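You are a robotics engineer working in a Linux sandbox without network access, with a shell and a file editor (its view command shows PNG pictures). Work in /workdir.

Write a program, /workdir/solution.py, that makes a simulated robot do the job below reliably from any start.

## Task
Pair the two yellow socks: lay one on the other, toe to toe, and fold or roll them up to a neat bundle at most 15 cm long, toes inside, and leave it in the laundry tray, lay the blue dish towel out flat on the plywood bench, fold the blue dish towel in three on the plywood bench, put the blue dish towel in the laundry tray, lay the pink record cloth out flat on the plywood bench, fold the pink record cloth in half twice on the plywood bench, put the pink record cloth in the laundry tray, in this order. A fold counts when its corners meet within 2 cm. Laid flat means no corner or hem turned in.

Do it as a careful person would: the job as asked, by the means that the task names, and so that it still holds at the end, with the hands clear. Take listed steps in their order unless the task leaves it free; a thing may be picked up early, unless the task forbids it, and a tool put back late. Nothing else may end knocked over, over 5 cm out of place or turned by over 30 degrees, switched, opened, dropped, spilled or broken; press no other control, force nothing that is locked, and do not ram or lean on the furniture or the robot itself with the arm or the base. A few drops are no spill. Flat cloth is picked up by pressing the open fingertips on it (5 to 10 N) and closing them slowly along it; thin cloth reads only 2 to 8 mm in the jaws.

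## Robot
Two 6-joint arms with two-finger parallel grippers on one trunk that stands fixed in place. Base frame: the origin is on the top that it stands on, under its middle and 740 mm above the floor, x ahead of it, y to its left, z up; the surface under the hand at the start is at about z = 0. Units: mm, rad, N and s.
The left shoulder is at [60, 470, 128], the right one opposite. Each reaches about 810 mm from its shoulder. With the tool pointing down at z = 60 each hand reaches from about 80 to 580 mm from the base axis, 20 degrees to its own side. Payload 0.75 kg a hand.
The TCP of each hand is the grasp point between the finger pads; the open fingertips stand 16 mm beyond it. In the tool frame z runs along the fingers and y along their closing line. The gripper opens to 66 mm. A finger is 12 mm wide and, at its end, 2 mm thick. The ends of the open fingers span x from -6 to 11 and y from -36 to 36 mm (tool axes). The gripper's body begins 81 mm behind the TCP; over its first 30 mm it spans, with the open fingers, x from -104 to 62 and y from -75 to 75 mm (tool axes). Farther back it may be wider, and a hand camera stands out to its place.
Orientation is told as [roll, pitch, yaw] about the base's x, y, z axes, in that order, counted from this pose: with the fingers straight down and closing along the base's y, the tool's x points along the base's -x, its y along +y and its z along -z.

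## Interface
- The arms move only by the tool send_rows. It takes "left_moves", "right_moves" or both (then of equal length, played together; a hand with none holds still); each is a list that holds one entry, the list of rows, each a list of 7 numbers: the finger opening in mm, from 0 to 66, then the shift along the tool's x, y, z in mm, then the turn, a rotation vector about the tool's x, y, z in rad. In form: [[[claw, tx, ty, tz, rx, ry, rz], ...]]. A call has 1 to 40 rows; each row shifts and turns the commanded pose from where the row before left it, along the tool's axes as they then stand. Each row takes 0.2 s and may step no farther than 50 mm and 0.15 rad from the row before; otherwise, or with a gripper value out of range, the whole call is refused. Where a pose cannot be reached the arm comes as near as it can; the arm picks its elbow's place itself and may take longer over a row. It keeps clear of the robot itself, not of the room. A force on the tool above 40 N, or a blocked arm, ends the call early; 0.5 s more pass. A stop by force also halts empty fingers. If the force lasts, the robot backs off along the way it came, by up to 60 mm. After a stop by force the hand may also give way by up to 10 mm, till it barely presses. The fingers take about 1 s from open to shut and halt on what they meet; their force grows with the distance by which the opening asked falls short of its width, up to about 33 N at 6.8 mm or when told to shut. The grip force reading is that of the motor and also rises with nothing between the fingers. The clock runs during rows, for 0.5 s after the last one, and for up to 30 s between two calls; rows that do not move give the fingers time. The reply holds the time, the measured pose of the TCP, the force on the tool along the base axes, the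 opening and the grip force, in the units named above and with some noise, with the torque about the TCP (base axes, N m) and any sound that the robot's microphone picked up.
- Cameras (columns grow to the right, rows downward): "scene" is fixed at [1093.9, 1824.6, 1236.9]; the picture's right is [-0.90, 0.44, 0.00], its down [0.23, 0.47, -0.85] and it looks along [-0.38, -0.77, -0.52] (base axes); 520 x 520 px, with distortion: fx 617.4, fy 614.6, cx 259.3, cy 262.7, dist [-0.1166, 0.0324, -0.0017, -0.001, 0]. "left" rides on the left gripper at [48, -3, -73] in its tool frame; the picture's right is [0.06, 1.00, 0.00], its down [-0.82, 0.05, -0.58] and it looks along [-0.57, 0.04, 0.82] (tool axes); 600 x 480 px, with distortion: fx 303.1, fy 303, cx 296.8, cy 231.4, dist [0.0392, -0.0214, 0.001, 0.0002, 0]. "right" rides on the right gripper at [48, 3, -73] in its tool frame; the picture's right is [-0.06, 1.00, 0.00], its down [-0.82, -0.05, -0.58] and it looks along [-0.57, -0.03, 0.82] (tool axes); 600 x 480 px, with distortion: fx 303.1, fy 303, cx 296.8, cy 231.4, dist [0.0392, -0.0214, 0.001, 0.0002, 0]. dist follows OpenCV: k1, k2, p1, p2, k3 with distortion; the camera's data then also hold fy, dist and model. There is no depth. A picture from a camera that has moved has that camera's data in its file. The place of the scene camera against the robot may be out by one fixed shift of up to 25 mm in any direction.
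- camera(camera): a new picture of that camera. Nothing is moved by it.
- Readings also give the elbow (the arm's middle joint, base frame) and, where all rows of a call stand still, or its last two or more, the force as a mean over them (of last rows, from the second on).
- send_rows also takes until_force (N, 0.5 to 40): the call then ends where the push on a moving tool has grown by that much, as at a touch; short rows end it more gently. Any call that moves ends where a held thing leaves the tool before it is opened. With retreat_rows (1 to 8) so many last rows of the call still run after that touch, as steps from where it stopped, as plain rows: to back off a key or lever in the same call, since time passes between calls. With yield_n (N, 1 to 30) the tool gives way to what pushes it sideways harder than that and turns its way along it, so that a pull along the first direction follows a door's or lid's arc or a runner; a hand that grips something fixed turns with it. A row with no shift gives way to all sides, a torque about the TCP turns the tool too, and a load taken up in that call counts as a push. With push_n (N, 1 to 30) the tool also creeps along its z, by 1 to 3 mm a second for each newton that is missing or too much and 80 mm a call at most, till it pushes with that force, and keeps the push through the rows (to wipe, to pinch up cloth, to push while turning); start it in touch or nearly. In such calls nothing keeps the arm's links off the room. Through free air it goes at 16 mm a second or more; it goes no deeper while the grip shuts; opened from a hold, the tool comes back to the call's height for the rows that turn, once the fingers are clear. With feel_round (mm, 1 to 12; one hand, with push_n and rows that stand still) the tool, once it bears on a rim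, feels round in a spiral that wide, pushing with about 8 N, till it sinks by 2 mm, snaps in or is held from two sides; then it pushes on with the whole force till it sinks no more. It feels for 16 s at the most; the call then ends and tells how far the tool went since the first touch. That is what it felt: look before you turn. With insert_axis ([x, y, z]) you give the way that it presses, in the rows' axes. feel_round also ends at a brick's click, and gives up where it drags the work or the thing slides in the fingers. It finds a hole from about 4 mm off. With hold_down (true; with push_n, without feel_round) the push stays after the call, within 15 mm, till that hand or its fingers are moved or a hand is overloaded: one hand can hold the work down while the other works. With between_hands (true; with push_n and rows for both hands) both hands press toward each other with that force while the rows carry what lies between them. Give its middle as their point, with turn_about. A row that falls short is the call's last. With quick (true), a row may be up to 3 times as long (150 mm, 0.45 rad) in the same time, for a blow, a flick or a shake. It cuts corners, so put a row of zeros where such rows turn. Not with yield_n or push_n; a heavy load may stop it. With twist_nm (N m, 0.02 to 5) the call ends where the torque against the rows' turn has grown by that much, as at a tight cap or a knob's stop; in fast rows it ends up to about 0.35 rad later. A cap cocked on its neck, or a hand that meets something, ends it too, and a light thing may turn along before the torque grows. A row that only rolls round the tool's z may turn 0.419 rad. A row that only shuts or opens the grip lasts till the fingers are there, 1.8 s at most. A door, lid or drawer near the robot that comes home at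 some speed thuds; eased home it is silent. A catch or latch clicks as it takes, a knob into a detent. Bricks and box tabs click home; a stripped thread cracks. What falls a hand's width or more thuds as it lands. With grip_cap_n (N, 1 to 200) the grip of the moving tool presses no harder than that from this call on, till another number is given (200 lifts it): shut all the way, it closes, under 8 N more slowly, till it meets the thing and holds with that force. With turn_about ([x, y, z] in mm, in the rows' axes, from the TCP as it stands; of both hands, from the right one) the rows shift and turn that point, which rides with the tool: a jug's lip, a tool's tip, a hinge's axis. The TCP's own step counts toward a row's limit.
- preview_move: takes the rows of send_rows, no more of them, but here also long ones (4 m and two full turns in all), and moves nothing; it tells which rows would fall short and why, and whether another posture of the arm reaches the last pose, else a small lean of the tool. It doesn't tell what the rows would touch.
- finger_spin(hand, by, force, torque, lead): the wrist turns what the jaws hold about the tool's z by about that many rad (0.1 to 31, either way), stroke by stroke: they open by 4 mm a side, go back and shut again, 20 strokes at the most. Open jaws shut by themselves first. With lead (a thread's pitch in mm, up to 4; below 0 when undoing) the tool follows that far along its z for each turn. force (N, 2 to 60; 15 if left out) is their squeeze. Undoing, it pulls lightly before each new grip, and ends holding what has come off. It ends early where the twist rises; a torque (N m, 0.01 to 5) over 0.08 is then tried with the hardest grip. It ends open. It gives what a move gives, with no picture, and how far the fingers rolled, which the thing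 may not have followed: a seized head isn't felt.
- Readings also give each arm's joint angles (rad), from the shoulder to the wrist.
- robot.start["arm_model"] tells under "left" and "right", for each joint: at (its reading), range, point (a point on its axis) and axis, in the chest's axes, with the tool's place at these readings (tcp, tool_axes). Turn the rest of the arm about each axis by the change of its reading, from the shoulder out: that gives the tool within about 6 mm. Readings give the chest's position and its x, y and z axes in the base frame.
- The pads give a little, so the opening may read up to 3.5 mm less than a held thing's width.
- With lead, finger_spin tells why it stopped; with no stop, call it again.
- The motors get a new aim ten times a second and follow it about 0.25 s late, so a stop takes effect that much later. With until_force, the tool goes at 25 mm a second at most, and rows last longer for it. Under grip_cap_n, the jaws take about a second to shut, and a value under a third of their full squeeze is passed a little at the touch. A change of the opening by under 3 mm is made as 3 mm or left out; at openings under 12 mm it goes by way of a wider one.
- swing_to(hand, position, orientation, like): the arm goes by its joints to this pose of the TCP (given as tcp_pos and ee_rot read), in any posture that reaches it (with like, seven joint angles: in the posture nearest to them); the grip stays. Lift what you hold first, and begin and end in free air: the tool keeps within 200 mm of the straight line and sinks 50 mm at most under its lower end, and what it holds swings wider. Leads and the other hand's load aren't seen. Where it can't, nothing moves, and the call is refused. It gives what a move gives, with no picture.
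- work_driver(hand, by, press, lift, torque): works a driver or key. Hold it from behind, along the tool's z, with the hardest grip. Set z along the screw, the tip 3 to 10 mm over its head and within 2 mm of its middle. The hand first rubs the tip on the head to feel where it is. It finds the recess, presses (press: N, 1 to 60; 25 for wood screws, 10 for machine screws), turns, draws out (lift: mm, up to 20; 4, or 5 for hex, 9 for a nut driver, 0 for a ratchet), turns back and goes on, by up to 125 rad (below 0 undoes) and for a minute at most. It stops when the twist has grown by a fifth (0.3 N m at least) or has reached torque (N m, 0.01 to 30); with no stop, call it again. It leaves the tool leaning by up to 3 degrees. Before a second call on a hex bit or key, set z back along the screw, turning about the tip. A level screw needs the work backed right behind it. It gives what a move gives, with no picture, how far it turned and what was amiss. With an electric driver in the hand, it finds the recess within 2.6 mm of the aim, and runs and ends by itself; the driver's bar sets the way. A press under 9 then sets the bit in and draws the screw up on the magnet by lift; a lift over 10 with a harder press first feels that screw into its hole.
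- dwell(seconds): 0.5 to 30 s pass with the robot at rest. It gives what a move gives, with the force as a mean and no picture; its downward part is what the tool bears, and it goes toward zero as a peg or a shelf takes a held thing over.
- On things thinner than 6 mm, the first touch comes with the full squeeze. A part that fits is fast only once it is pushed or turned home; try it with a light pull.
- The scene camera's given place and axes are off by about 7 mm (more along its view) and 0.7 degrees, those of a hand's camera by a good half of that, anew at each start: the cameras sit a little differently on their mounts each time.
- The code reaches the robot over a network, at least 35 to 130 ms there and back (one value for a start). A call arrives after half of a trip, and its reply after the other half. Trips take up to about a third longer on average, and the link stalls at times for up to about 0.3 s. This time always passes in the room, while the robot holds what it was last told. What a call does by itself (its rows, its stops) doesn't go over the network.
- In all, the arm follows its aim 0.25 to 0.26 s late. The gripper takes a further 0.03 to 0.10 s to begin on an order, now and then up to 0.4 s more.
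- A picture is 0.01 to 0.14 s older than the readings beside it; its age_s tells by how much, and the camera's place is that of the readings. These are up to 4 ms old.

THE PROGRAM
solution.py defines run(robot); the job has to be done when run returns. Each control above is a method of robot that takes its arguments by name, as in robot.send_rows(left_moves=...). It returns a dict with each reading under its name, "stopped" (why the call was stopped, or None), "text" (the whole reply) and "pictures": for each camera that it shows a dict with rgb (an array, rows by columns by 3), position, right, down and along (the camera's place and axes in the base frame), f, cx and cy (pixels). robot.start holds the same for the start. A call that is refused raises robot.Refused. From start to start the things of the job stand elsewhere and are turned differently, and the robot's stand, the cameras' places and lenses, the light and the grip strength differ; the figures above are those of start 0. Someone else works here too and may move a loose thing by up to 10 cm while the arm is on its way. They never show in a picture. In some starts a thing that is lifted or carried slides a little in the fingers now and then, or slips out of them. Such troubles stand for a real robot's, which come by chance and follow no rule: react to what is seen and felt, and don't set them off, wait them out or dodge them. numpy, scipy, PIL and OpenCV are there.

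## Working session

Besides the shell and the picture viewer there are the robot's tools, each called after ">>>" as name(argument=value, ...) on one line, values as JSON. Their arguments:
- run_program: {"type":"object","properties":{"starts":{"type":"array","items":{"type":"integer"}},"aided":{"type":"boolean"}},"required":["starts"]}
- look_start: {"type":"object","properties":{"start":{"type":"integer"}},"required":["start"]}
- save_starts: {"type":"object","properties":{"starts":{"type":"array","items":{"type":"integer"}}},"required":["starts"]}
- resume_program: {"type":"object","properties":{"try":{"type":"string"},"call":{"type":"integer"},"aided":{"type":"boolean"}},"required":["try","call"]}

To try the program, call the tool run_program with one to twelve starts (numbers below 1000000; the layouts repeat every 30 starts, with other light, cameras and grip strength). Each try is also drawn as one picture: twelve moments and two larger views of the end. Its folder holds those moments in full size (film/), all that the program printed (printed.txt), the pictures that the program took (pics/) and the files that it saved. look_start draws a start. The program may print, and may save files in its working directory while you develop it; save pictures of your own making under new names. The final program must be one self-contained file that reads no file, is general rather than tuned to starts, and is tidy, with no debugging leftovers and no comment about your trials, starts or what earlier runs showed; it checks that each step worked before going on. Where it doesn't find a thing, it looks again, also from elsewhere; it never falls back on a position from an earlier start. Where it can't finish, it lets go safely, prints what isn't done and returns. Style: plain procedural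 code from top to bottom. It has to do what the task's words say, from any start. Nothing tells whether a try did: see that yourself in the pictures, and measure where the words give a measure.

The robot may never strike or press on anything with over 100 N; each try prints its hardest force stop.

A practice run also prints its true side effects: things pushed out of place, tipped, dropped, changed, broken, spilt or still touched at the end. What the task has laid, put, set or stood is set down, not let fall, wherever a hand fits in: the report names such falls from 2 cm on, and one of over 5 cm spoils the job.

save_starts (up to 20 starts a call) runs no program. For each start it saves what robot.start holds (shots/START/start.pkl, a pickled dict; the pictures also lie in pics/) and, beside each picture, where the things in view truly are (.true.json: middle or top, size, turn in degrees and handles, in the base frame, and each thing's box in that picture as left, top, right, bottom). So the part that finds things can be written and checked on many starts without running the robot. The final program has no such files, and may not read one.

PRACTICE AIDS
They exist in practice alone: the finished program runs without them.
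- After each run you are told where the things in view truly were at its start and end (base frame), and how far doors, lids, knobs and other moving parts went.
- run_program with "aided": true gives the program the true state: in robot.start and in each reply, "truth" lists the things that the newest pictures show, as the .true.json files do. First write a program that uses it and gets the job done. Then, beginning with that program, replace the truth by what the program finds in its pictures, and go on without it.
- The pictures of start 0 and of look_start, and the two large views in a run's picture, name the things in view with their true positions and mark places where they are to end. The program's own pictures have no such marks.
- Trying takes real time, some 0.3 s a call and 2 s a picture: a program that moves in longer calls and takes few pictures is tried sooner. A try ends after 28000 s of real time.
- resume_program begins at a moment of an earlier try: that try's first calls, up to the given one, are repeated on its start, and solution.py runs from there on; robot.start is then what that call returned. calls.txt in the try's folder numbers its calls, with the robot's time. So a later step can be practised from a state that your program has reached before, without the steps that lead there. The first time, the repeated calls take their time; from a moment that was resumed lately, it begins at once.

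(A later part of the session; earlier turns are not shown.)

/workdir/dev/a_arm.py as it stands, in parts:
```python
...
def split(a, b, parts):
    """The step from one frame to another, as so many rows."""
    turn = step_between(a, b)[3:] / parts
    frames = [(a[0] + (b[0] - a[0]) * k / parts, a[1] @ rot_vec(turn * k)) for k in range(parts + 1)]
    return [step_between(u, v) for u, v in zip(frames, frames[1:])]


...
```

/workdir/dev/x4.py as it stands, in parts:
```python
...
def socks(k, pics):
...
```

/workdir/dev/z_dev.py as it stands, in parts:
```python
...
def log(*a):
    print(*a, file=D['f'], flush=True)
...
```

>>> run_program(starts=[9,13,26,2,10,15,18,21,16,19,22,25], aided=true)

```text
start 9: the program ran to its end; ended at 471 s after 350 calls; force stops 0; side effects: wash dish is still touched; picture: runs/022_start9/film.png
truly, at the start (base frame, mm): wash tray top [444.0, 451.0, 4.0], turned 97.0 degrees; yellow sock middle [315.0, 40.0, 3.0], its own corners (two of the hem, then the upper outer ends) [[404.0, -123.0, 6.0], [235.0, 13.0, 2.0], [280.0, 232.0, 2.0], [353.0, 213.0, 6.0]], the middle of its top edge [333.0, 16.0, 2.0], 100% lying open; yellow sock middle [212.0, 234.0, 14.0], its own corners (two of the hem, then the upper outer ends) [[172.0, 271.0, 8.0], [256.0, 197.0, 1.0], [283.0, 239.0, 2.0], [257.0, 182.0, 13.0]], the middle of its top edge [178.0, 231.0, 22.0], 38% lying open; blue dish towel middle [578.0, -303.0, 24.0], its own corners [[550.0, -447.0, 1.0], [510.0, -336.0, 1.0], [518.0, -180.0, 1.0], [544.0, -315.0, 45.0]], 21% lying open; plywood bench top [310.0, 50.0, 0.0], turned 90.0 degrees; pink record cloth middle [341.0, -262.0, 16.0], its own corners [[390.0, -341.0, 1.0], [353.0, -278.0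, 1.0], [363.0, -149.0, 1.0], [358.0, -271.0, 32.0]], 26% lying open; laundry tray middle [444.0, 451.0, 18.0], turned 97.0 degrees; teal mailer left inner wall middle [300.0, -428.0, -168.0], turned to 0.0 degrees (shut 90.0, open 0.0); teal mailer left front ear middle [381.0, -353.0, -168.0], turned to -0.0 degrees (shut 90.0, open 0.0); teal mailer left wall top middle [300.0, -396.0, -168.0], turned to 0.0 degrees (shut 90.0, open 0.0); teal mailer left outer wall middle [300.0, -363.0, -168.0], turned to -0.0 degrees (shut 90.0, open 0.0); teal mailer left back ear middle [219.0, -353.0, -168.0], turned to 0.0 degrees (shut 90.0, open 0.0); teal mailer front wall middle [382.0, -250.0, -168.0], turned to 0.0 degrees (shut 90.0, open 0.0); teal mailer middle [300.0, -250.0, -168.0], turned 90.0 degrees
truly, at the end (base frame, mm): yellow sock middle [539.0, 487.0, 12.0], its own corners (two of the hem, then the upper outer ends) [[611.0, 357.0, 11.0], [471.0, 485.0, 5.0], [476.0, 528.0, 30.0], [529.0, 508.0, 28.0]], the middle of its top edge [566.0, 485.0, 5.0], 74% lying open; yellow sock middle [530.0, 478.0, 13.0], its own corners (two of the hem, then the upper outer ends) [[597.0, 355.0, 21.0], [464.0, 478.0, 6.0], [468.0, 522.0, 19.0], [506.0, 508.0, 23.0]], the middle of its top edge [558.0, 474.0, 11.0], 74% lying open; blue dish towel middle [372.0, 14.0, 8.0], its own corners [[412.0, -129.0, 16.0], [415.0, 143.0, 12.0], [359.0, 153.0, 29.0], [340.0, -109.0, 32.0]], 35% lying open; plywood bench top [310.0, 50.0, 0.0], turned 90.0 degrees; pink record cloth middle [297.0, -411.0, 15.0], its own corners [[337.0, -489.0, 1.0], [328.0, -444.0, 1.0], [330.0, -383.0, 10.0], [316.0, -412.0, 51.0]], 26% lying open; teal mailer right outer wall middle [300.0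, -137.0, -168.0], turned to -0.0 degrees (shut 90.0, open 0.0); teal mailer right front ear middle [381.0, -147.0, -168.0], turned to -0.0 degrees (shut 90.0, open 0.0); teal mailer right back ear middle [219.0, -147.0, -168.0], turned to 0.0 degrees (shut 90.0, open 0.0); teal mailer middle [300.0, -250.0, -168.0], turned 90.0 degrees; teal mailer front wall middle [382.0, -250.0, -168.0], turned to 0.0 degrees (shut 90.0, open 0.0); teal mailer back wall middle [218.0, -250.0, -168.0], turned to -0.0 degrees (shut 90.0, open 0.0); teal mailer right lid wing middle [137.0, -156.0, -168.0], turned to 0.0 degrees (shut 90.0, open 0.0); teal mailer lid middle [138.0, -250.0, -168.0], turned to -0.0 degrees (shut 90.0, open 0.0); laundry tray middle [444.0, 451.0, 18.0], turned 97.0 degrees; teal mailer left front ear middle [381.0, -353.0, -168.0], turned to -0.0 degrees (shut 90.0, open 0.0); teal mailer left outer wall middle [300.0, -363.0, -168.0], turned to -0.0 degrees (shut 90.0, open 0.0)
truly, parts that move: teal mailer left inner wall turns from 90 (shut) to 0 (open) degrees: 0 at the start, 0 to 0 on the way, 0 at the end; teal mailer left front ear turns from 90 (shut) to 0 (open) degrees: -0 at the start, -0 to -0 on the way, -0 at the end; teal mailer left wall top turns from 90 (shut) to 0 (open) degrees: 0 at the start, 0 to 0 on the way, 0 at the end; teal mailer left outer wall turns from 90 (shut) to 0 (open) degrees: -0 at the start, -0 to -0 on the way, -0 at the end; teal mailer left back ear turns from 90 (shut) to 0 (open) degrees: 0 at the start, 0 to 0 on the way, 0 at the end; teal mailer front wall turns from 90 (shut) to 0 (open) degrees: 0 at the start, 0 to 0 on the way, 0 at the end; teal mailer right front ear turns from 90 (shut) to 0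 (open) degrees: -0 at the start, -0 to -0 on the way, -0 at the end; teal mailer right outer wall turns from 90 (shut) to 0 (open) degrees: -0 at the start, -0 to -0 on the way, -0 at the end
crashed, see log

start 13: the program ran to its end; ended at 472 s after 345 calls; force stops 0; side effects: none; picture: runs/022_start13/film.png
truly, at the start (base frame, mm): wash tray top [415.0, 445.0, 4.0], turned 80.0 degrees; yellow sock middle [365.0, 35.0, 3.0], its own corners (two of the hem, then the upper outer ends) [[277.0, 198.0, 6.0], [445.0, 62.0, 2.0], [399.0, -157.0, 3.0], [327.0, -137.0, 7.0]], the middle of its top edge [347.0, 59.0, 2.0], 100% lying open; yellow sock middle [205.0, 112.0, 13.0], its own corners (two of the hem, then the upper outer ends) [[155.0, 134.0, 7.0], [259.0, 93.0, 1.0], [270.0, 142.0, 2.0], [266.0, 78.0, 12.0]], the middle of its top edge [175.0, 99.0, 22.0], 38% lying open; blue dish towel middle [578.0, -303.0, 24.0], its own corners [[550.0, -447.0, 1.0], [510.0, -336.0, 1.0], [518.0, -180.0, 1.0], [544.0, -315.0, 45.0]], 21% lying open; plywood bench top [310.0, 50.0, 0.0], turned 90.0 degrees; pink record cloth middle [357.0, -270.0, 18.0], its own corners [[412.0, -351.0, 1.0], [387.0, -287.0, 1.0], [376.0, -149.0, 7.0], [377.0, -267.0, 34.0]], 27% lying open; laundry tray middle [415.0, 445.0, 18.0], turned 80.0 degrees
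truly, at the end (base frame, mm): wash tray top [415.0, 445.0, 4.0], turned 80.0 degrees; yellow sock middle [498.0, 504.0, 22.0], its own corners (two of the hem, then the upper outer ends) [[493.0, 490.0, 20.0], [555.0, 529.0, 5.0], [550.0, 524.0, 41.0], [503.0, 561.0, 42.0]], the middle of its top edge [470.0, 548.0, 21.0], 31% lying open; yellow sock middle [509.0, 497.0, 21.0], its own corners (two of the hem, then the upper outer ends) [[521.0, 500.0, 24.0], [570.0, 515.0, 5.0], [553.0, 526.0, 24.0], [510.0, 555.0, 28.0]], the middle of its top edge [486.0, 536.0, 16.0], 31% lying open; blue dish towel middle [363.0, 24.0, 2.0], its own corners [[564.0, -117.0, 6.0], [557.0, 139.0, 21.0], [161.0, 162.0, 1.0], [163.0, -107.0, 1.0]], 99% lying open; plywood bench top [310.0, 50.0, 0.0], turned 90.0 degrees; pink record cloth middle [271.0, -421.0, 16.0], its own corners [[300.0, -471.0, 1.0], [339.0, -425.0, 1.0], [318.0, -366.0, 8.0], [280.0, -391.0, 29.0]], 23% lying open; laundry tray middle [415.0, 445.0, 18.0], turned 80.0 degrees
crashed, see log

start 26: the program ran to its end; ended at 472 s after 375 calls; force stops 0; side effects: none; picture: runs/022_start26/film.png
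truly, at the start (base frame, mm): wash tray top [456.0, 415.0, 4.0], turned 92.0 degrees; yellow sock middle [366.0, 18.0, 3.0], its own corners (two of the hem, then the upper outer ends) [[284.0, 183.0, 6.0], [446.0, 42.0, 1.0], [393.0, -175.0, 2.0], [321.0, -152.0, 6.0]], the middle of its top edge [351.0, 44.0, 2.0], 100% lying open; yellow sock middle [202.0, 194.0, 14.0], its own corners (two of the hem, then the upper outer ends) [[147.0, 195.0, 8.0], [259.0, 197.0, 1.0], [251.0, 246.0, 2.0], [270.0, 185.0, 12.0]], the middle of its top edge [179.0, 170.0, 22.0], 38% lying open; blue dish towel middle [583.0, -312.0, 20.0], its own corners [[540.0, -454.0, 1.0], [505.0, -330.0, 1.0], [520.0, -195.0, 1.0], [665.0, -282.0, 1.0]], 23% lying open; plywood bench top [310.0, 50.0, 0.0], turned 90.0 degrees; pink record cloth middle [361.0, -293.0, 16.0], its own corners [[423.0, -377.0, 2.0], [386.0, -320.0, 1.0], [400.0, -164.0, 2.0], [335.0, -338.0, 41.0]], 32% lying open; laundry tray middle [456.0, 415.0, 18.0], turned 92.0 degrees
truly, at the end (base frame, mm): yellow sock middle [517.0, 485.0, 21.0], its own corners (two of the hem, then the upper outer ends) [[511.0, 502.0, 24.0], [568.0, 541.0, 5.0], [541.0, 507.0, 41.0], [499.0, 523.0, 47.0]], the middle of its top edge [486.0, 519.0, 16.0], 31% lying open; yellow sock middle [531.0, 481.0, 21.0], its own corners (two of the hem, then the upper outer ends) [[537.0, 495.0, 27.0], [590.0, 531.0, 8.0], [562.0, 513.0, 32.0], [507.0, 525.0, 32.0]], the middle of its top edge [502.0, 511.0, 12.0], 31% lying open; blue dish towel middle [353.0, 13.0, 3.0], its own corners [[167.0, -126.0, 10.0], [186.0, 131.0, 1.0], [564.0, 133.0, 6.0], [522.0, -111.0, 1.0]], 91% lying open; plywood bench top [310.0, 50.0, 0.0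], turned 90.0 degrees; pink record cloth middle [254.0, -419.0, 18.0], its own corners [[293.0, -424.0, 3.0], [312.0, -421.0, 1.0], [196.0, -422.0, 1.0], [264.0, -470.0, 37.0]], 20% lying open; laundry tray middle [456.0, 415.0, 18.0], turned 92.0 degrees; teal mailer left inner wall middle [300.0, -428.0, -168.0], turned to 0.0 degrees (shut 90.0, open 0.0); teal mailer left wall top middle [300.0, -396.0, -168.0], turned to 0.0 degrees (shut 90.0, open 0.0)
truly, parts that move: teal mailer left inner wall turns from 90 (shut) to 0 (open) degrees: 0 at the start, 0 to 0 on the way, 0 at the end; teal mailer left wall top turns from 90 (shut) to 0 (open) degrees: 0 at the start, 0 to 0 on the way, 0 at the end
crashed, see log

start 2: the program ran to its end; ended at 473 s after 362 calls; force stops 0; side effects: none; picture: runs/022_start2/film.png
truly, at the start (base frame, mm): wash tray top [403.0, 449.0, 4.0], turned 88.0 degrees; yellow sock middle [574.0, 43.0, 3.0], its own corners (two of the hem, then the upper outer ends) [[477.0, -115.0, 6.0], [652.0, 10.0, 2.0], [621.0, 232.0, 3.0], [547.0, 217.0, 6.0]], the middle of its top edge [555.0, 20.0, 2.0], 100% lying open; yellow sock middle [216.0, 204.0, 14.0], its own corners (two of the hem, then the upper outer ends) [[177.0, 242.0, 8.0], [259.0, 167.0, 1.0], [287.0, 208.0, 2.0], [260.0, 151.0, 13.0]], the middle of its top edge [182.0, 202.0, 22.0], 38% lying open; blue dish towel middle [578.0, -303.0, 24.0], its own corners [[550.0, -447.0, 1.0], [510.0, -336.0, 1.0], [518.0, -180.0, 1.0], [544.0, -315.0, 45.0]], 21% lying open; plywood bench top [310.0, 50.0, 0.0], turned 90.0 degrees; pink record cloth middle [297.0, -268.0, 14.0], its own corners [[346.0, -355.0, 1.0], [317.0, -284.0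, 1.0], [329.0, -150.0, 1.0], [301.0, -263.0, 36.0]], 27% lying open; laundry tray middle [403.0, 449.0, 18.0], turned 88.0 degrees
truly, at the end (base frame, mm): wash tray top [403.0, 449.0, 4.0], turned 88.0 degrees; yellow sock middle [488.0, 544.0, 22.0], its own corners (two of the hem, then the upper outer ends) [[473.0, 556.0, 24.0], [538.0, 484.0, 5.0], [512.0, 516.0, 41.0], [446.0, 528.0, 45.0]], the middle of its top edge [443.0, 498.0, 12.0], 39% lying open; blue dish towel middle [339.0, 25.0, 2.0], its own corners [[546.0, 164.0, 2.0], [532.0, -114.0, 1.0], [142.0, -113.0, 6.0], [172.0, 152.0, 1.0]], 92% lying open; plywood bench top [310.0, 50.0, 0.0], turned 90.0 degrees; pink record cloth middle [279.0, -429.0, 19.0], its own corners [[249.0, -466.0, 1.0], [362.0, -472.0, 1.0], [369.0, -366.0, 1.0], [287.0, -419.0, 37.0]], 22% lying open; laundry tray middle [403.0, 449.0, 18.0], turned 88.0 degrees
crashed, see log

start 10: the program ran to its end; ended at 470 s after 332 calls; force stops 1, the hardest at 44 N; side effects: none; picture: runs/022_start10/film.png
truly, at the start (base frame, mm): wash tray top [456.0, 435.0, 4.0], turned 86.0 degrees; yellow sock middle [525.0, 50.0, 3.0], its own corners (two of the hem, then the upper outer ends) [[597.0, -121.0, 6.0], [443.0, 30.0, 2.0], [507.0, 245.0, 3.0], [578.0, 218.0, 6.0]], the middle of its top edge [540.0, 25.0, 2.0], 100% lying open; yellow sock middle [237.0, 147.0, 14.0], its own corners (two of the hem, then the upper outer ends) [[184.0, 162.0, 8.0], [293.0, 135.0, 1.0], [298.0, 185.0, 2.0], [301.0, 122.0, 13.0]], the middle of its top edge [209.0, 130.0, 22.0], 38% lying open; blue dish towel middle [583.0, -313.0, 23.0], its own corners [[538.0, -447.0, 11.0], [513.0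, -333.0, 1.0], [519.0, -211.0, 1.0], [560.0, -325.0, 29.0]], 22% lying open; plywood bench top [310.0, 50.0, 0.0], turned 90.0 degrees; pink record cloth middle [363.0, -304.0, 16.0], its own corners [[433.0, -381.0, 1.0], [389.0, -321.0, 1.0], [408.0, -197.0, 1.0], [407.0, -308.0, 18.0]], 29% lying open; laundry tray middle [456.0, 435.0, 18.0], turned 86.0 degrees
truly, at the end (base frame, mm): wash tray top [456.0, 435.0, 4.0], turned 86.0 degrees; yellow sock middle [553.0, 520.0, 17.0], its own corners (two of the hem, then the upper outer ends) [[631.0, 506.0, 12.0], [524.0, 505.0, 23.0], [508.0, 533.0, 5.0], [547.0, 495.0, 5.0]], the middle of its top edge [583.0, 538.0, 20.0], 35% lying open; yellow sock middle [560.0, 518.0, 46.0], its own corners (two of the hem, then the upper outer ends) [[561.0, 528.0, 27.0], [587.0, 543.0, 30.0], [547.0, 557.0, 31.0], [596.0, 559.0, 40.0]], the middle of its top edge [559.0, 499.0, 31.0], 28% lying open; blue dish towel middle [450.0, -76.0, 4.0], its own corners [[521.0, -312.0, 12.0], [301.0, -173.0, 13.0], [516.0, 154.0, 30.0], [331.0, 32.0, 1.0]], 59% lying open; plywood bench top [310.0, 50.0, 0.0], turned 90.0 degrees; pink record cloth middle [286.0, -415.0, 17.0], its own corners [[328.0, -484.0, 1.0], [334.0, -426.0, 6.0], [303.0, -404.0, 1.0], [327.0, -443.0, 31.0]], 23% lying open; laundry tray middle [456.0, 435.0, 18.0], turned 86.0 degrees; gear board middle [305.0, 180.0, -311.0], turned 90.0 degrees
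crashed, see log

start 15: the program ran to its end; ended at 471 s after 331 calls; force stops 0; side effects: none; picture: runs/022_start15/film.png
truly, at the start (base frame, mm): wash tray top [471.0, 409.0, 4.0], turned 96.0 degrees; yellow sock middle [315.0, 27.0, 3.0], its own corners (two of the hem, then the upper outer ends) [[408.0, 188.0, 6.0], [236.0, 57.0, 1.0], [275.0, -164.0, 3.0], [348.0, -146.0, 6.0]], the middle of its top edge [334.0, 51.0, 2.0], 100% lying open; yellow sock middle [226.0, 124.0, 14.0], its own corners (two of the hem, then the upper outer ends) [[171.0, 129.0, 8.0], [283.0, 123.0, 2.0], [278.0, 172.0, 2.0], [293.0, 111.0, 15.0]], the middle of its top edge [201.0, 101.0, 22.0], 39% lying open; blue dish towel middle [576.0, -294.0, 26.0], its own corners [[541.0, -440.0, 1.0], [509.0, -328.0, 1.0], [514.0, -169.0, 1.0], [659.0, -271.0, 35.0]], 21% lying open; plywood bench top [310.0, 50.0, 0.0], turned 90.0 degrees; pink record cloth middle [379.0, -312.0, 16.0], its own corners [[421.0, -404.0, 1.0], [397.0, -329.0, 1.0], [453.0, -212.0, 1.0], [387.0, -332.0, 23.0]], 29% lying open; laundry tray middle [471.0, 409.0, 18.0], turned 96.0 degrees; teal mailer left inner wall middle [300.0, -428.0, -168.0], turned to 0.0 degrees (shut 90.0, open 0.0); teal mailer left outer wall middle [300.0, -363.0, -168.0], turned to -0.0 degrees (shut 90.0, open 0.0)
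truly, at the end (base frame, mm): wash tray top [471.0, 409.0, 4.0], turned 96.0 degrees; yellow sock middle [567.0, 514.0, 16.0], its own corners (two of the hem, then the upper outer ends) [[548.0, 504.0, 10.0], [533.0, 514.0, 21.0], [581.0, 473.0, 6.0], [601.0, 525.0, 9.0]], the middle of its top edge [584.0, 571.0, 5.0], 38% lying open; yellow sock middle [554.0, 507.0, 44.0], its own corners (two of the hem, then the upper outer ends) [[541.0, 508.0, 29.0], [577.0, 536.0, 27.0], [530.0, 543.0, 20.0], [588.0, 551.0, 32.0]], the middle of its top edge [553.0, 483.0, 35.0], 30% lying open; blue dish towel middle [355.0, 8.0, 3.0], its own corners [[163.0, 144.0, 1.0], [164.0, -112.0, 14.0], [566.0, -114.0, 1.0], [518.0, 155.0, 7.0]], 91% lying open; plywood bench top [310.0, 50.0, 0.0], turned 90.0 degrees; pink record cloth middle [291.0, -425.0, 19.0], its own corners [[268.0, -462.0, 1.0], [355.0, -463.0, 1.0], [399.0, -413.0, 1.0], [290.0, -440.0, 64.0]], 21% lying open; teal mailer left outer wall middle [300.0, -363.0, -168.0], turned to -0.0 degrees (shut 90.0, open 0.0); laundry tray middle [471.0, 409.0, 18.0], turned 96.0 degrees; big button board middle [300.0, -90.0, -315.0], turned 90.0 degrees; teal mailer left inner wall middle [300.0, -428.0, -168.0], turned to 0.0 degrees (shut 90.0, open 0.0); arcade stick case middle [45.0, -310.0, -273.0], turned 90.0 degrees; small white button middle [365.0, -275.0, -297.0], turned 90.0 degrees
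truly, parts that move: teal mailer left inner wall turns from 90 (shut) to 0 (open) degrees: 0 at the start, 0 to 0 on the way, 0 at the end; teal mailer left outer wall turns from 90 (shut) to 0 (open) degrees: -0 at the start, -0 to -0 on the way, -0 at the end
crashed, see log

start 18: the program ran to its end; ended at 472 s after 353 calls; force stops 1, the hardest at 43 N; side effects: wash dish is still touched; picture: runs/022_start18/film.png
truly, at the start (base frame, mm): wash tray top [495.0, 410.0, 4.0], turned 98.0 degrees; yellow sock middle [526.0, 14.0, 3.0], its own corners (two of the hem, then the upper outer ends) [[632.0, -139.0, 6.0], [450.0, -22.0, 2.0], [470.0, 201.0, 3.0], [545.0, 189.0, 6.0]], the middle of its top edge [547.0, -8.0, 2.0], 100% lying open; yellow sock middle [196.0, 160.0, 14.0], its own corners (two of the hem, then the upper outer ends) [[147.0, 185.0, 7.0], [249.0, 138.0, 1.0], [263.0, 186.0, 2.0], [255.0, 123.0, 13.0]], the middle of its top edge [165.0, 148.0, 22.0], 38% lying open; blue dish towel middle [578.0, -303.0, 24.0], its own corners [[550.0, -447.0, 1.0], [510.0, -336.0, 1.0], [518.0, -179.0, 1.0], [544.0, -315.0, 45.0]], 21% lying open; plywood bench top [310.0, 50.0, 0.0], turned 90.0 degrees; pink record cloth middle [284.0, -282.0, 13.0], its own corners [[351.0, -362.0, 2.0], [325.0, -301.0, 1.0], [331.0, -169.0, 1.0], [152.0, -254.0, 1.0]], 41% lying open; laundry tray middle [495.0, 410.0, 18.0], turned 98.0 degrees
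truly, at the end (base frame, mm): wash tray top [495.0, 410.0, 4.0], turned 98.0 degrees; yellow sock middle [553.0, 509.0, 14.0], its own corners (two of the hem, then the upper outer ends) [[624.0, 501.0, 10.0], [515.0, 540.0, 20.0], [486.0, 492.0, 6.0], [555.0, 506.0, 6.0]], the middle of its top edge [582.0, 555.0, 8.0], 42% lying open; yellow sock middle [566.0, 500.0, 40.0], its own corners (two of the hem, then the upper outer ends) [[499.0, 471.0, 36.0], [598.0, 534.0, 27.0], [561.0, 532.0, 34.0], [607.0, 545.0, 28.0]], the middle of its top edge [564.0, 490.0, 27.0], 34% lying open; blue dish towel middle [266.0, 88.0, 20.0], its own corners [[272.0, 150.0, 34.0], [330.0, 168.0, 1.0], [233.0, -37.0, 22.0], [230.0, -9.0, 1.0]], 20% lying open; pink record cloth middle [312.0, -426.0, 17.0], its own corners [[290.0, -452.0, 1.0], [351.0, -445.0, 1.0], [289.0, -380.0, 10.0], [264.0, -397.0, 1.0]], 24% lying open; laundry tray middle [495.0, 410.0, 18.0], turned 98.0 degrees
crashed, see log

start 21: the program ran to its end; ended at 471 s after 358 calls; force stops 0; side effects: wash cloth is still touched; picture: runs/022_start21/film.png
truly, at the start (base frame, mm): wash tray top [445.0, 440.0, 4.0], turned 84.0 degrees; yellow sock middle [266.0, 6.0, 3.0], its own corners (two of the hem, then the upper outer ends) [[377.0, -144.0, 6.0], [191.0, -33.0, 2.0], [204.0, 190.0, 3.0], [279.0, 181.0, 6.0]], the middle of its top edge [288.0, -16.0, 2.0], 100% lying open; yellow sock middle [121.0, 193.0, 14.0], its own corners (two of the hem, then the upper outer ends) [[66.0, 196.0, 8.0], [178.0, 194.0, 1.0], [171.0, 244.0, 2.0], [189.0, 183.0, 13.0]], the middle of its top edge [97.0, 170.0, 22.0], 38% lying open; blue dish towel middle [528.0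, -303.0, 24.0], its own corners [[500.0, -447.0, 1.0], [460.0, -336.0, 1.0], [468.0, -180.0, 1.0], [494.0, -315.0, 45.0]], 21% lying open; plywood bench top [260.0, 50.0, 0.0], turned 90.0 degrees; pink record cloth middle [313.0, -232.0, 18.0], its own corners [[343.0, -325.0, 1.0], [326.0, -236.0, 1.0], [379.0, -152.0, 1.0], [326.0, -293.0, 26.0]], 24% lying open; laundry tray middle [445.0, 440.0, 18.0], turned 84.0 degrees; teal mailer left front ear middle [331.0, -353.0, -168.0], turned to -0.0 degrees (shut 90.0, open 0.0); teal mailer left inner wall middle [250.0, -428.0, -168.0], turned to 0.0 degrees (shut 90.0, open 0.0); teal mailer left outer wall middle [250.0, -363.0, -168.0], turned to -0.0 degrees (shut 90.0, open 0.0); teal mailer front wall middle [332.0, -250.0, -168.0], turned to 0.0 degrees (shut 90.0, open 0.0)
truly, at the end (base frame, mm): wash tray top [445.0, 440.0, 4.0], turned 84.0 degrees; yellow sock middle [532.0, 521.0, 16.0], its own corners (two of the hem, then the upper outer ends) [[569.0, 533.0, 5.0], [533.0, 506.0, 16.0], [485.0, 477.0, 11.0], [492.0, 532.0, 5.0]], the middle of its top edge [554.0, 544.0, 20.0], 34% lying open; yellow sock middle [539.0, 503.0, 41.0], its own corners (two of the hem, then the upper outer ends) [[524.0, 500.0, 34.0], [545.0, 546.0, 26.0], [495.0, 536.0, 41.0], [552.0, 558.0, 38.0]], the middle of its top edge [544.0, 474.0, 31.0], 30% lying open; blue dish towel middle [369.0, 438.0, 9.0], its own corners [[336.0, 569.0, 39.0], [313.0, 307.0, 20.0], [418.0, 296.0, 14.0], [424.0, 550.0, 8.0]], 35% lying open; plywood bench top [260.0, 50.0, 0.0], turned 90.0 degrees; pink record cloth middle [279.0, -406.0, 20.0], its own corners [[265.0, -459.0, 1.0], [298.0, -441.0, 1.0], [308.0, -350.0, 1.0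], [296.0, -467.0, 1.0]], 15% lying open; teal mailer left front ear middle [331.0, -353.0, -168.0], turned to -0.0 degrees (shut 90.0, open 0.0); teal mailer left inner wall middle [250.0, -428.0, -168.0], turned to 0.0 degrees (shut 90.0, open 0.0); teal mailer left outer wall middle [250.0, -363.0, -168.0], turned to -0.0 degrees (shut 90.0, open 0.0); teal mailer front wall middle [332.0, -250.0, -168.0], turned to 0.0 degrees (shut 90.0, open 0.0); teal mailer left back ear middle [169.0, -353.0, -168.0], turned to 0.0 degrees (shut 90.0, open 0.0); teal mailer middle [250.0, -250.0, -168.0], turned 90.0 degrees; teal mailer back wall middle [168.0, -250.0, -168.0], turned to -0.0 degrees (shut 90.0, open 0.0); teal mailer left lid wing middle [87.0, -344.0, -168.0], turned to 0.0 degrees (shut 90.0, open 0.0); small green button middle [315.0, -340.0, -297.0], turned 90.0 degrees; teal mailer right front ear middle [331.0, -147.0, -168.0], turned to -0.0 degrees (shut 90.0, open 0.0)
truly, parts that move: teal mailer left front ear turns from 90 (shut) to 0 (open) degrees: -0 at the start, -0 to -0 on the way, -0 at the end; teal mailer left inner wall turns from 90 (shut) to 0 (open) degrees: 0 at the start, 0 to 0 on the way, 0 at the end; teal mailer left outer wall turns from 90 (shut) to 0 (open) degrees: -0 at the start, -0 to -0 on the way, -0 at the end; teal mailer front wall turns from 90 (shut) to 0 (open) degrees: 0 at the start, 0 to 0 on the way, 0 at the end; teal mailer right front ear turns from 90 (shut) to 0 (open) degrees: -0 at the start, -0 to -0 on the way, -0 at the end; teal mailer right outer wall turns from 90 (shut) to 0 (open) degrees: -0 at the start, -0 to -0 on the way, -0 at the end; teal mailer back wall turns from 90 (shut) to 0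 (open) degrees: -0 at the start, -0 to -0 on the way, -0 at the end; teal mailer left back ear turns from 90 (shut) to 0 (open) degrees: 0 at the start, 0 to 0 on the way, 0 at the end
crashed, see log

start 16: the program ran to its end; ended at 471 s after 335 calls; force stops 2, the hardest at 49 N; side effects: none; picture: runs/022_start16/film.png
truly, at the start (base frame, mm): wash tray top [498.0, 415.0, 4.0], turned 84.0 degrees; yellow sock middle [364.0, 32.0, 3.0], its own corners (two of the hem, then the upper outer ends) [[268.0, -127.0, 6.0], [443.0, 0.0, 2.0], [410.0, 221.0, 3.0], [336.0, 206.0, 6.0]], the middle of its top edge [345.0, 9.0, 2.0], 100% lying open; yellow sock middle [199.0, 202.0, 14.0], its own corners (two of the hem, then the upper outer ends) [[144.0, 209.0, 8.0], [256.0, 199.0, 1.0], [253.0, 249.0, 2.0], [266.0, 187.0, 13.0]], the middle of its top edge [173.0, 180.0, 22.0], 38% lying open; blue dish towel middle [578.0, -303.0, 24.0], its own corners [[550.0, -447.0, 1.0], [510.0, -336.0, 1.0], [518.0, -180.0, 1.0], [544.0, -315.0, 45.0]], 21% lying open; plywood bench top [310.0, 50.0, 0.0], turned 90.0 degrees; pink record cloth middle [296.0, -242.0, 15.0], its own corners [[339.0, -341.0, 1.0], [327.0, -261.0, 1.0], [354.0, -147.0, 1.0], [307.0, -230.0, 23.0]], 33% lying open; laundry tray middle [498.0, 415.0, 18.0], turned 84.0 degrees
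truly, at the end (base frame, mm): wash tray top [500.0, 551.0, 4.0], turned 90.0 degrees; yellow sock middle [580.0, 627.0, 17.0], its own corners (two of the hem, then the upper outer ends) [[590.0, 585.0, 5.0], [626.0, 649.0, 26.0], [555.0, 636.0, 5.0], [550.0, 578.0, 9.0]], the middle of its top edge [580.0, 602.0, 20.0], 29% lying open; yellow sock middle [590.0, 595.0, 37.0], its own corners (two of the hem, then the upper outer ends) [[577.0, 585.0, 19.0], [628.0, 629.0, 27.0], [568.0, 640.0, 40.0], [629.0, 647.0, 36.0]], the middle of its top edge [583.0, 580.0, 26.0], 29% lying open; blue dish towel middle [578.0, -303.0, 24.0], its own corners [[550.0, -447.0, 1.0], [510.0, -336.0, 1.0], [518.0, -180.0, 1.0], [544.0, -315.0, 45.0]], 21% lying open; plywood bench top [310.0, 50.0, 0.0], turned 90.0 degrees; pink record cloth middle [265.0, 40.0, 6.0], its own corners [[375.0, 173.0, 8.0], [174.0, 129.0, 1.0], [192.0, -53.0, 31.0], [389.0, -27.0, 4.0]], 69% lying open
crashed, see log

start 19: the program ran to its end; ended at 476 s after 342 calls; force stops 0; side effects: wash dish is still touched; picture: runs/022_start19/film.png
truly, at the start (base frame, mm): wash tray top [462.0, 408.0, 4.0], turned 95.0 degrees; yellow sock middle [527.0, 29.0, 3.0], its own corners (two of the hem, then the upper outer ends) [[638.0, -120.0, 6.0], [452.0, -11.0, 2.0], [463.0, 213.0, 3.0], [538.0, 204.0, 6.0]], the middle of its top edge [548.0, 8.0, 2.0], 100% lying open; yellow sock middle [206.0, 152.0, 14.0], its own corners (two of the hem, then the upper outer ends) [[162.0, 185.0, 7.0], [254.0, 121.0, 1.0], [276.0, 167.0, 2.0], [257.0, 106.0, 13.0]], the middle of its top edge [173.0, 145.0, 22.0], 38% lying open; blue dish towel middle [578.0, -303.0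, 24.0], its own corners [[550.0, -447.0, 1.0], [510.0, -336.0, 1.0], [518.0, -180.0, 1.0], [544.0, -315.0, 45.0]], 21% lying open; plywood bench top [310.0, 50.0, 0.0], turned 90.0 degrees; pink record cloth middle [307.0, -266.0, 15.0], its own corners [[351.0, -353.0, 1.0], [331.0, -291.0, 1.0], [347.0, -161.0, 1.0], [329.0, -275.0, 33.0]], 29% lying open; laundry tray middle [462.0, 408.0, 18.0], turned 95.0 degrees
truly, at the end (base frame, mm): wash tray top [462.0, 408.0, 4.0], turned 95.0 degrees; yellow sock middle [542.0, 497.0, 15.0], its own corners (two of the hem, then the upper outer ends) [[606.0, 475.0, 6.0], [519.0, 476.0, 30.0], [498.0, 488.0, 6.0], [550.0, 527.0, 5.0]], the middle of its top edge [563.0, 514.0, 16.0], 34% lying open; yellow sock middle [543.0, 518.0, 37.0], its own corners (two of the hem, then the upper outer ends) [[485.0, 514.0, 22.0], [579.0, 541.0, 13.0], [552.0, 526.0, 9.0], [589.0, 554.0, 6.0]], the middle of its top edge [534.0, 486.0, 47.0], 32% lying open; blue dish towel middle [379.0, -120.0, 8.0], its own corners [[518.0, -286.0, 24.0], [453.0, -186.0, 1.0], [209.0, 67.0, 1.0], [387.0, -46.0, 1.0]], 49% lying open; plywood bench top [310.0, 50.0, 0.0], turned 90.0 degrees; pink record cloth middle [556.0, 354.0, 10.0], its own corners [[578.0, 283.0, 5.0], [547.0, 295.0, 8.0], [508.0, 273.0, 5.0], [492.0, 303.0, 12.0]], 26% lying open; laundry tray middle [462.0, 408.0, 18.0], turned 95.0 degrees
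crashed, see log

start 22: the program ran to its end; ended at 470 s after 352 calls; force stops 0; side effects: wash cloth is still touched; picture: runs/022_start22/film.png
truly, at the start (base frame, mm): wash tray top [435.0, 430.0, 4.0], turned 77.0 degrees; yellow sock middle [525.0, 21.0, 3.0], its own corners (two of the hem, then the upper outer ends) [[431.0, 181.0, 7.0], [603.0, 53.0, 2.0], [568.0, -169.0, 3.0], [494.0, -152.0, 6.0]], the middle of its top edge [505.0, 45.0, 2.0], 100% lying open; yellow sock middle [140.0, 174.0, 14.0], its own corners (two of the hem, then the upper outer ends) [[94.0, 205.0, 8.0], [189.0, 146.0, 1.0], [209.0, 192.0, 2.0], [193.0, 130.0, 13.0]], the middle of its top edge [107.0, 167.0, 22.0], 37% lying open; blue dish towel middle [528.0, -303.0, 24.0], its own corners [[500.0, -447.0, 1.0], [460.0, -336.0, 1.0], [468.0, -180.0, 1.0], [494.0, -315.0, 45.0]], 21% lying open; plywood bench top [260.0, 50.0, 0.0], turned 90.0 degrees; pink record cloth middle [315.0, -281.0, 19.0], its own corners [[367.0, -358.0, 1.0], [343.0, -295.0, 1.0], [357.0, -159.0, 1.0], [374.0, -300.0, 13.0]], 26% lying open; laundry tray middle [435.0, 430.0, 18.0], turned 77.0 degrees; teal mailer left inner wall middle [250.0, -428.0, -168.0], turned to 0.0 degrees (shut 90.0, open 0.0)
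truly, at the end (base frame, mm): wash tray top [435.0, 430.0, 4.0], turned 77.0 degrees; yellow sock middle [525.0, 493.0, 16.0], its own corners (two of the hem, then the upper outer ends) [[487.0, 510.0, 5.0], [554.0, 492.0, 26.0], [568.0, 488.0, 6.0], [507.0, 472.0, 5.0]], the middle of its top edge [491.0, 471.0, 6.0], 35% lying open; yellow sock middle [537.0, 497.0, 37.0], its own corners (two of the hem, then the upper outer ends) [[482.0, 459.0, 11.0], [569.0, 519.0, 12.0], [526.0, 530.0, 6.0], [573.0, 542.0, 8.0]], the middle of its top edge [535.0, 478.0, 38.0], 31% lying open; blue dish towel middle [359.0, -248.0, 12.0], its own corners [[415.0, -162.0, 1.0], [319.0, -324.0, 1.0], [440.0, -228.0, 1.0], [429.0, -278.0, 3.0]], 33% lying open; plywood bench top [260.0, 50.0, 0.0], turned 90.0 degrees; pink record cloth middle [298.0, 60.0, 3.0], its own corners [[178.0, 191.0, 1.0], [423.0, 179.0, 1.0], [419.0, -71.0, 1.0], [201.0, -68.0, 1.0]], 89% lying open; laundry tray middle [435.0, 430.0, 18.0], turned 77.0 degrees; teal mailer left inner wall middle [250.0, -428.0, -168.0], turned to 0.0 degrees (shut 90.0, open 0.0)
truly, parts that move: teal mailer left inner wall turns from 90 (shut) to 0 (open) degrees: 0 at the start, 0 to 0 on the way, 0 at the end
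crashed, see log

start 25: the program ran to its end; ended at 470 s after 352 calls; force stops 2, the hardest at 47 N; side effects: none; picture: runs/022_start25/film.png
truly, at the start (base frame, mm): wash tray top [431.0, 454.0, 4.0], turned 84.0 degrees; yellow sock middle [574.0, 12.0, 3.0], its own corners (two of the hem, then the upper outer ends) [[471.0, -141.0, 7.0], [650.0, -24.0, 2.0], [629.0, 199.0, 3.0], [555.0, 187.0, 6.0]], the middle of its top edge [553.0, -10.0, 2.0], 100% lying open; yellow sock middle [218.0, 205.0, 14.0], its own corners (two of the hem, then the upper outer ends) [[176.0, 241.0, 8.0], [264.0, 171.0, 1.0], [289.0, 214.0, 2.0], [266.0, 155.0, 13.0]], the middle of its top edge [185.0, 201.0, 22.0], 38% lying open; blue dish towel middle [578.0, -303.0, 24.0], its own corners [[550.0, -447.0, 1.0], [510.0, -336.0, 1.0], [518.0, -180.0, 1.0], [544.0, -315.0, 45.0]], 21% lying open; plywood bench top [310.0, 50.0, 0.0], turned 90.0 degrees; pink record cloth middle [333.0, -305.0, 16.0], its own corners [[415.0, -371.0, 1.0], [369.0, -303.0, 1.0], [332.0, -212.0, 1.0], [334.0, -292.0, 18.0]], 30% lying open; laundry tray middle [431.0, 454.0, 18.0], turned 84.0 degrees
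truly, at the end (base frame, mm): wash tray top [431.0, 454.0, 4.0], turned 84.0 degrees; yellow sock middle [497.0, 522.0, 19.0], its own corners (two of the hem, then the upper outer ends) [[495.0, 464.0, 6.0], [569.0, 534.0, 5.0], [468.0, 518.0, 5.0], [453.0, 481.0, 10.0]], the middle of its top edge [502.0, 510.0, 42.0], 37% lying open; yellow sock middle [532.0, 526.0, 39.0], its own corners (two of the hem, then the upper outer ends) [[479.0, 488.0, 31.0], [575.0, 554.0, 5.0], [540.0, 561.0, 8.0], [592.0, 556.0, 7.0]], the middle of its top edge [520.0, 517.0, 45.0], 33% lying open; blue dish towel middle [578.0, -303.0, 24.0], its own corners [[550.0, -447.0, 1.0], [510.0, -336.0, 1.0], [518.0, -180.0, 1.0], [544.0, -315.0, 45.0]], 21% lying open; plywood bench top [310.0, 50.0, 0.0], turned 90.0 degrees; pink record cloth middle [289.0, 85.0, 2.0], its own corners [[393.0, 237.0, 7.0], [150.0, 181.0, 1.0], [180.0, -66.0, 9.0], [419.0, -21.0, 1.0]], 96% lying open; laundry tray middle [431.0, 454.0, 18.0], turned 84.0 degrees
crashed, see log
```

```bash
cd /workdir; cat > dev/seq.py <<'E'
import re,glob,sys,numpy as np
for d in sorted(glob.glob('/workdir/runs/%s_start*'%sys.argv[1]),key=lambda d:int(d.split('start')[1])):
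    out=[]
    for l in open(d+'/log.txt'):
        w=l.split()
        if l.startswith('RES flatten'): out.append('%s(v%s)'%(w[4],w[6]))
        elif l.startswith('RES flat?'): out.append('{'+l[10:].split(']]')[0].replace('.0','').replace('[','').replace(']','').replace(' ','')+' '+l.split(']]')[1].split()[0]+'}')
        elif l.startswith('RES stretch'): out.append('s%s>%s'%(w[2],w[3]))
        elif l.startswith('RES lay'): out.append('<%s %s>'%(w[2],w[3]))
        elif l.startswith('RES trail'): out.append('<trail>')
        elif l.startswith('RES fold'): out.append('FOLD')
        elif l.startswith('RES socks'): out.append('socks(v%s)'%re.search(r'view (\d+)',l).group(1))
        elif l.startswith('RES pinch') and '-> 0.0' in l: out.append('MISS')
        elif l.startswith('RES') and w[1] in 'lost doubted high travel unreachable paired foot bundle in done'.split(): out.append(w[1].upper()+(' '+w[3] if w[1]=='done' else ''))
        elif 'stopped in' in l and 'force on the tool' in l: out.append('FORCE')
    print(d.split('_')[-1],' '.join(out),'\n')
E
python3 dev/seq.py 022
```

```text
start2 socks(v13) socks(v17) <trail> socks(v22) PAIRED FOOT DOUBTED BUNDLE BUNDLE IN DONE 184.3 0.21(v46) <trail> 0.47(v50) s419>453 <away 433> 0.62(v53) FORCE s351>375 <toward 355> 1.02(v57) {271,274,401,419 9.0} FORCE s233>236 <toward 233> 0.94(v60) {393,389,265,267 13.2} 0.94(v63) {391,390,266,264 13.4} <away 240> 0.92(v68) {385,383,267,263 19.2} 0.92(v72) {388,388,266,260 17.0} <toward 235> 0.90(v76) {369,390,249,273 33.2} 

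start9 socks(v10) socks(v15) <trail> socks(v20) PAIRED FOOT BUNDLE IN DONE 189.7 0.21(v41) <trail> 0.33(v44) <trail> 0.41(v47) <toward 255> 0.63(v51) FORCE s314>361 <away 341> 0.96(v55) {249,283,414,390 27.7} 0.97(v58) {254,283,412,396 23.6} <toward 246> 0.99(v62) {410,399,274,270 13.2} 0.99(v65) {409,400,274,270 14.4} FORCE s229>233 <away 229> 1.00(v69) {407,404,274,271 9.0} FOLD FOLD 

start10 0.23(v12) <trail> 0.42(v15) s395>442 <toward 422> 0.59(v20) FORCE s162>180 <away 162> 0.45(v23) <toward 244> 0.48(v28) s186>442 <away 422> 0.58(v31) <trail> 0.34(v34) <trail> MISS 0.35(v37) <trail> 0.47(v41) s409>443 <away 423> 0.61(v44) s221>295 <toward 275> LOST 0.36(v48) <trail> 0.44(v51) s323>442 <toward 422> 0.58(v55) s386>442 <toward 422> FORCE 0.56(v59) s169>442 <away 422> 

start13 socks(v9) socks(v14) <trail> socks(v19) PAIRED FOOT BUNDLE IN DONE 190.8 0.22(v39) <trail> 0.52(v42) s395>442 <away 422> 0.63(v45) FORCE s192>201 <toward 192> 0.72(v49) FORCE s157>184 <away 164> 0.76(v53) FORCE s172>182 <toward 172> 0.94(v57) {437,365,237,306 39.6} 0.96(v61) {445,372,237,309 39.8} FORCE s226>245 <away 226> 0.98(v66) {385,389,272,280 17.3} 1.02(v70) {404,407,274,282 15.2} 

start15 0.21(v12) <trail> 0.40(v15) FORCE s161>241 <toward 221> 0.74(v18) <away 235> 0.86(v23) {352,364,268,268 49.9} <toward 239> 0.95(v26) {413,387,265,266 15.0} 0.96(v28) {411,394,265,265 14.6} FORCE s221>230 <away 221> 0.96(v33) {382,405,273,270 20.3} 0.96(v37) {384,407,269,274 25.4} FORCE s233>246 <toward 233> 0.94(v42) {412,386,243,280 34.4} 0.94(v45) {409,384,250,274 27.5} FORCE s227>230 <away 227> 0.93(v50) {388,373,275,269 28.6} 0.93(v54) {393,372,275,270 29.7} FORCE s231>247 <toward 231> 

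start16 0.32(v3) <trail> 0.44(v6) s189>320 <toward 300> FORCE 0.48(v11) FORCE s253>285 <toward 265> 0.50(v14) s273>320 <toward 300> FORCE 0.47(v18) <trail> 0.24(v21) <trail> MISS 0.25(v24) <trail> 0.45(v28) FORCE s157>195 <away 175> 0.94(v32) {238,264,263,242 21.3} 0.94(v35) {237,261,262,244 21.8} <toward 224> 1.01(v38) {255,261,261,258 10.9} FOLD FOLD 0.24(v57) <trail> 0.33(v60) <trail> 0.43(v64) FORCE s150>196 <toward 176> 

start18 0.21(v9) <trail> 0.36(v12) <trail> MISS 0.36(v15) <trail> 0.47(v18) FORCE s169>202 <away 182> 0.83(v23) FORCE s365>372 <toward 365> 0.98(v27) {270,270,394,411 10.3} FORCE s381>395 <away 381> 0.98(v31) {269,268,403,401 13.5} 0.98(v34) {267,270,407,397 9.7} FORCE s385>394 <toward 385> FORCE 0.96(v38) {269,248,402,415 29.3} 0.96(v41) {279,244,395,410 33.2} FORCE s376>387 <away 376> 0.98(v45) {268,265,406,401 11.9} FORCE s387>393 <toward 387> 0.99(v49) {269,267,407,413 9.8} FORCE s378>395 <away 378> 0.91(v52) {251,245,406,400 32.2} 0.90(v54) {245,250,406,397 32.0} s383>439 <toward 419> LOST 0.21(v59) <trail> 

start19 0.27(v3) <trail> 0.31(v6) <trail> 0.71(v10) <toward 216> 0.81(v14) <away 219> 0.93(v18) {227,254,260,261 32.1} 0.94(v21) {228,255,259,262 31.0} <toward 219> 0.94(v25) {224,262,258,265 34.6} 0.96(v28) {223,268,260,266 36.3} <away 232> 0.97(v32) {264,232,262,263 27.2} 0.97(v35) {264,234,260,264 27.8} <toward 218> 0.96(v39) {244,244,260,267 15.9} 0.98(v42) {240,259,259,267 18.8} <away 230> 0.99(v46) {244,257,261,266 15.4} FOLD FOLD DONE 456.2 0.21(v69) <trail> 

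start21 0.21(v12) <trail> 0.46(v15) FORCE s287>361 <toward 341> 0.44(v20) s220>281 <toward 261> LOST 0.24(v24) <trail> 0.37(v28) <trail> 0.37(v31) <trail> 0.58(v34) FORCE s212>216 <toward 212> 0.99(v38) {409,405,266,274 16.2} 0.99(v41) {410,408,267,274 14.2} <away 234> 0.94(v46) {419,373,276,249 28.8} 0.93(v50) {410,373,277,246 30.9} FORCE s225>224 <toward 225> 0.99(v54) {409,405,268,273 12.2} FOLD FOLD DONE 459.2 0.16(v78) <trail> 

start22 0.25(v3) <trail> 0.57(v7) MISS 0.54(v11) MISS 0.50(v15) <trail> 0.70(v19) s290>324 <away 304> 0.64(v22) <toward 233> 1.04(v25) {250,265,268,273 10.3} FOLD MISS FOLD MISS FOLD MISS FOLD MISS FOLD 0.39(v52) <trail> 0.40(v55) MISS 0.40(v59) FORCE s159>280 <away 260> 0.85(v62) <toward 222> 0.98(v65) {237,252,273,262 22.3} 0.97(v67) {235,254,270,261 24.1} MISS 0.96(v70) {228,252,275,262 30.6} 

start25 0.29(v3) <trail> 0.43(v6) FORCE s151>156 <away 151> 0.49(v9) FORCE s162>169 <away 162> 0.48(v12) FORCE s193>209 <toward 193> 0.52(v15) MISS 0.49(v19) <trail> 0.60(v22) s298>332 <toward 312> FORCE 0.47(v27) s280>320 <toward 300> 0.48(v32) s271>320 <toward 300> FORCE 0.42(v37) <trail> 0.28(v40) <trail> 0.30(v43) <trail> 0.47(v47) FORCE s193>219 <away 199> 0.92(v50) {240,240,271,237 22.5} 0.94(v53) {246,250,267,241 18.4} <toward 223> 1.01(v57) {253,256,267,262 14.1} 

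start26 socks(v12) socks(v16) <trail> socks(v21) PAIRED FOOT DOUBTED BUNDLE BUNDLE DOUBTED IN DONE 186.8 0.22(v48) <trail> 0.40(v51) FORCE s173>238 <away 218> 0.91(v56) {421,359,297,235 43.0} 0.92(v60) {414,362,295,238 39.5} <toward 249> 1.03(v65) {396,414,279,289 21.6} 1.01(v69) {391,406,279,289 21.2} <away 257> 0.94(v74) {371,365,282,287 36.9} 0.95(v78) {375,366,283,287 36.0} <toward 241> 0.94(v83) {362,395,252,302 39.8} 
```

```bash
cd /workdir; python3 dev/mos.py pink 1.75 box=110,-110,470,240 022_start19:14,18,21,25,28,32,35,39,42,46 022_start22:62,65
```

```text
(no output)
```

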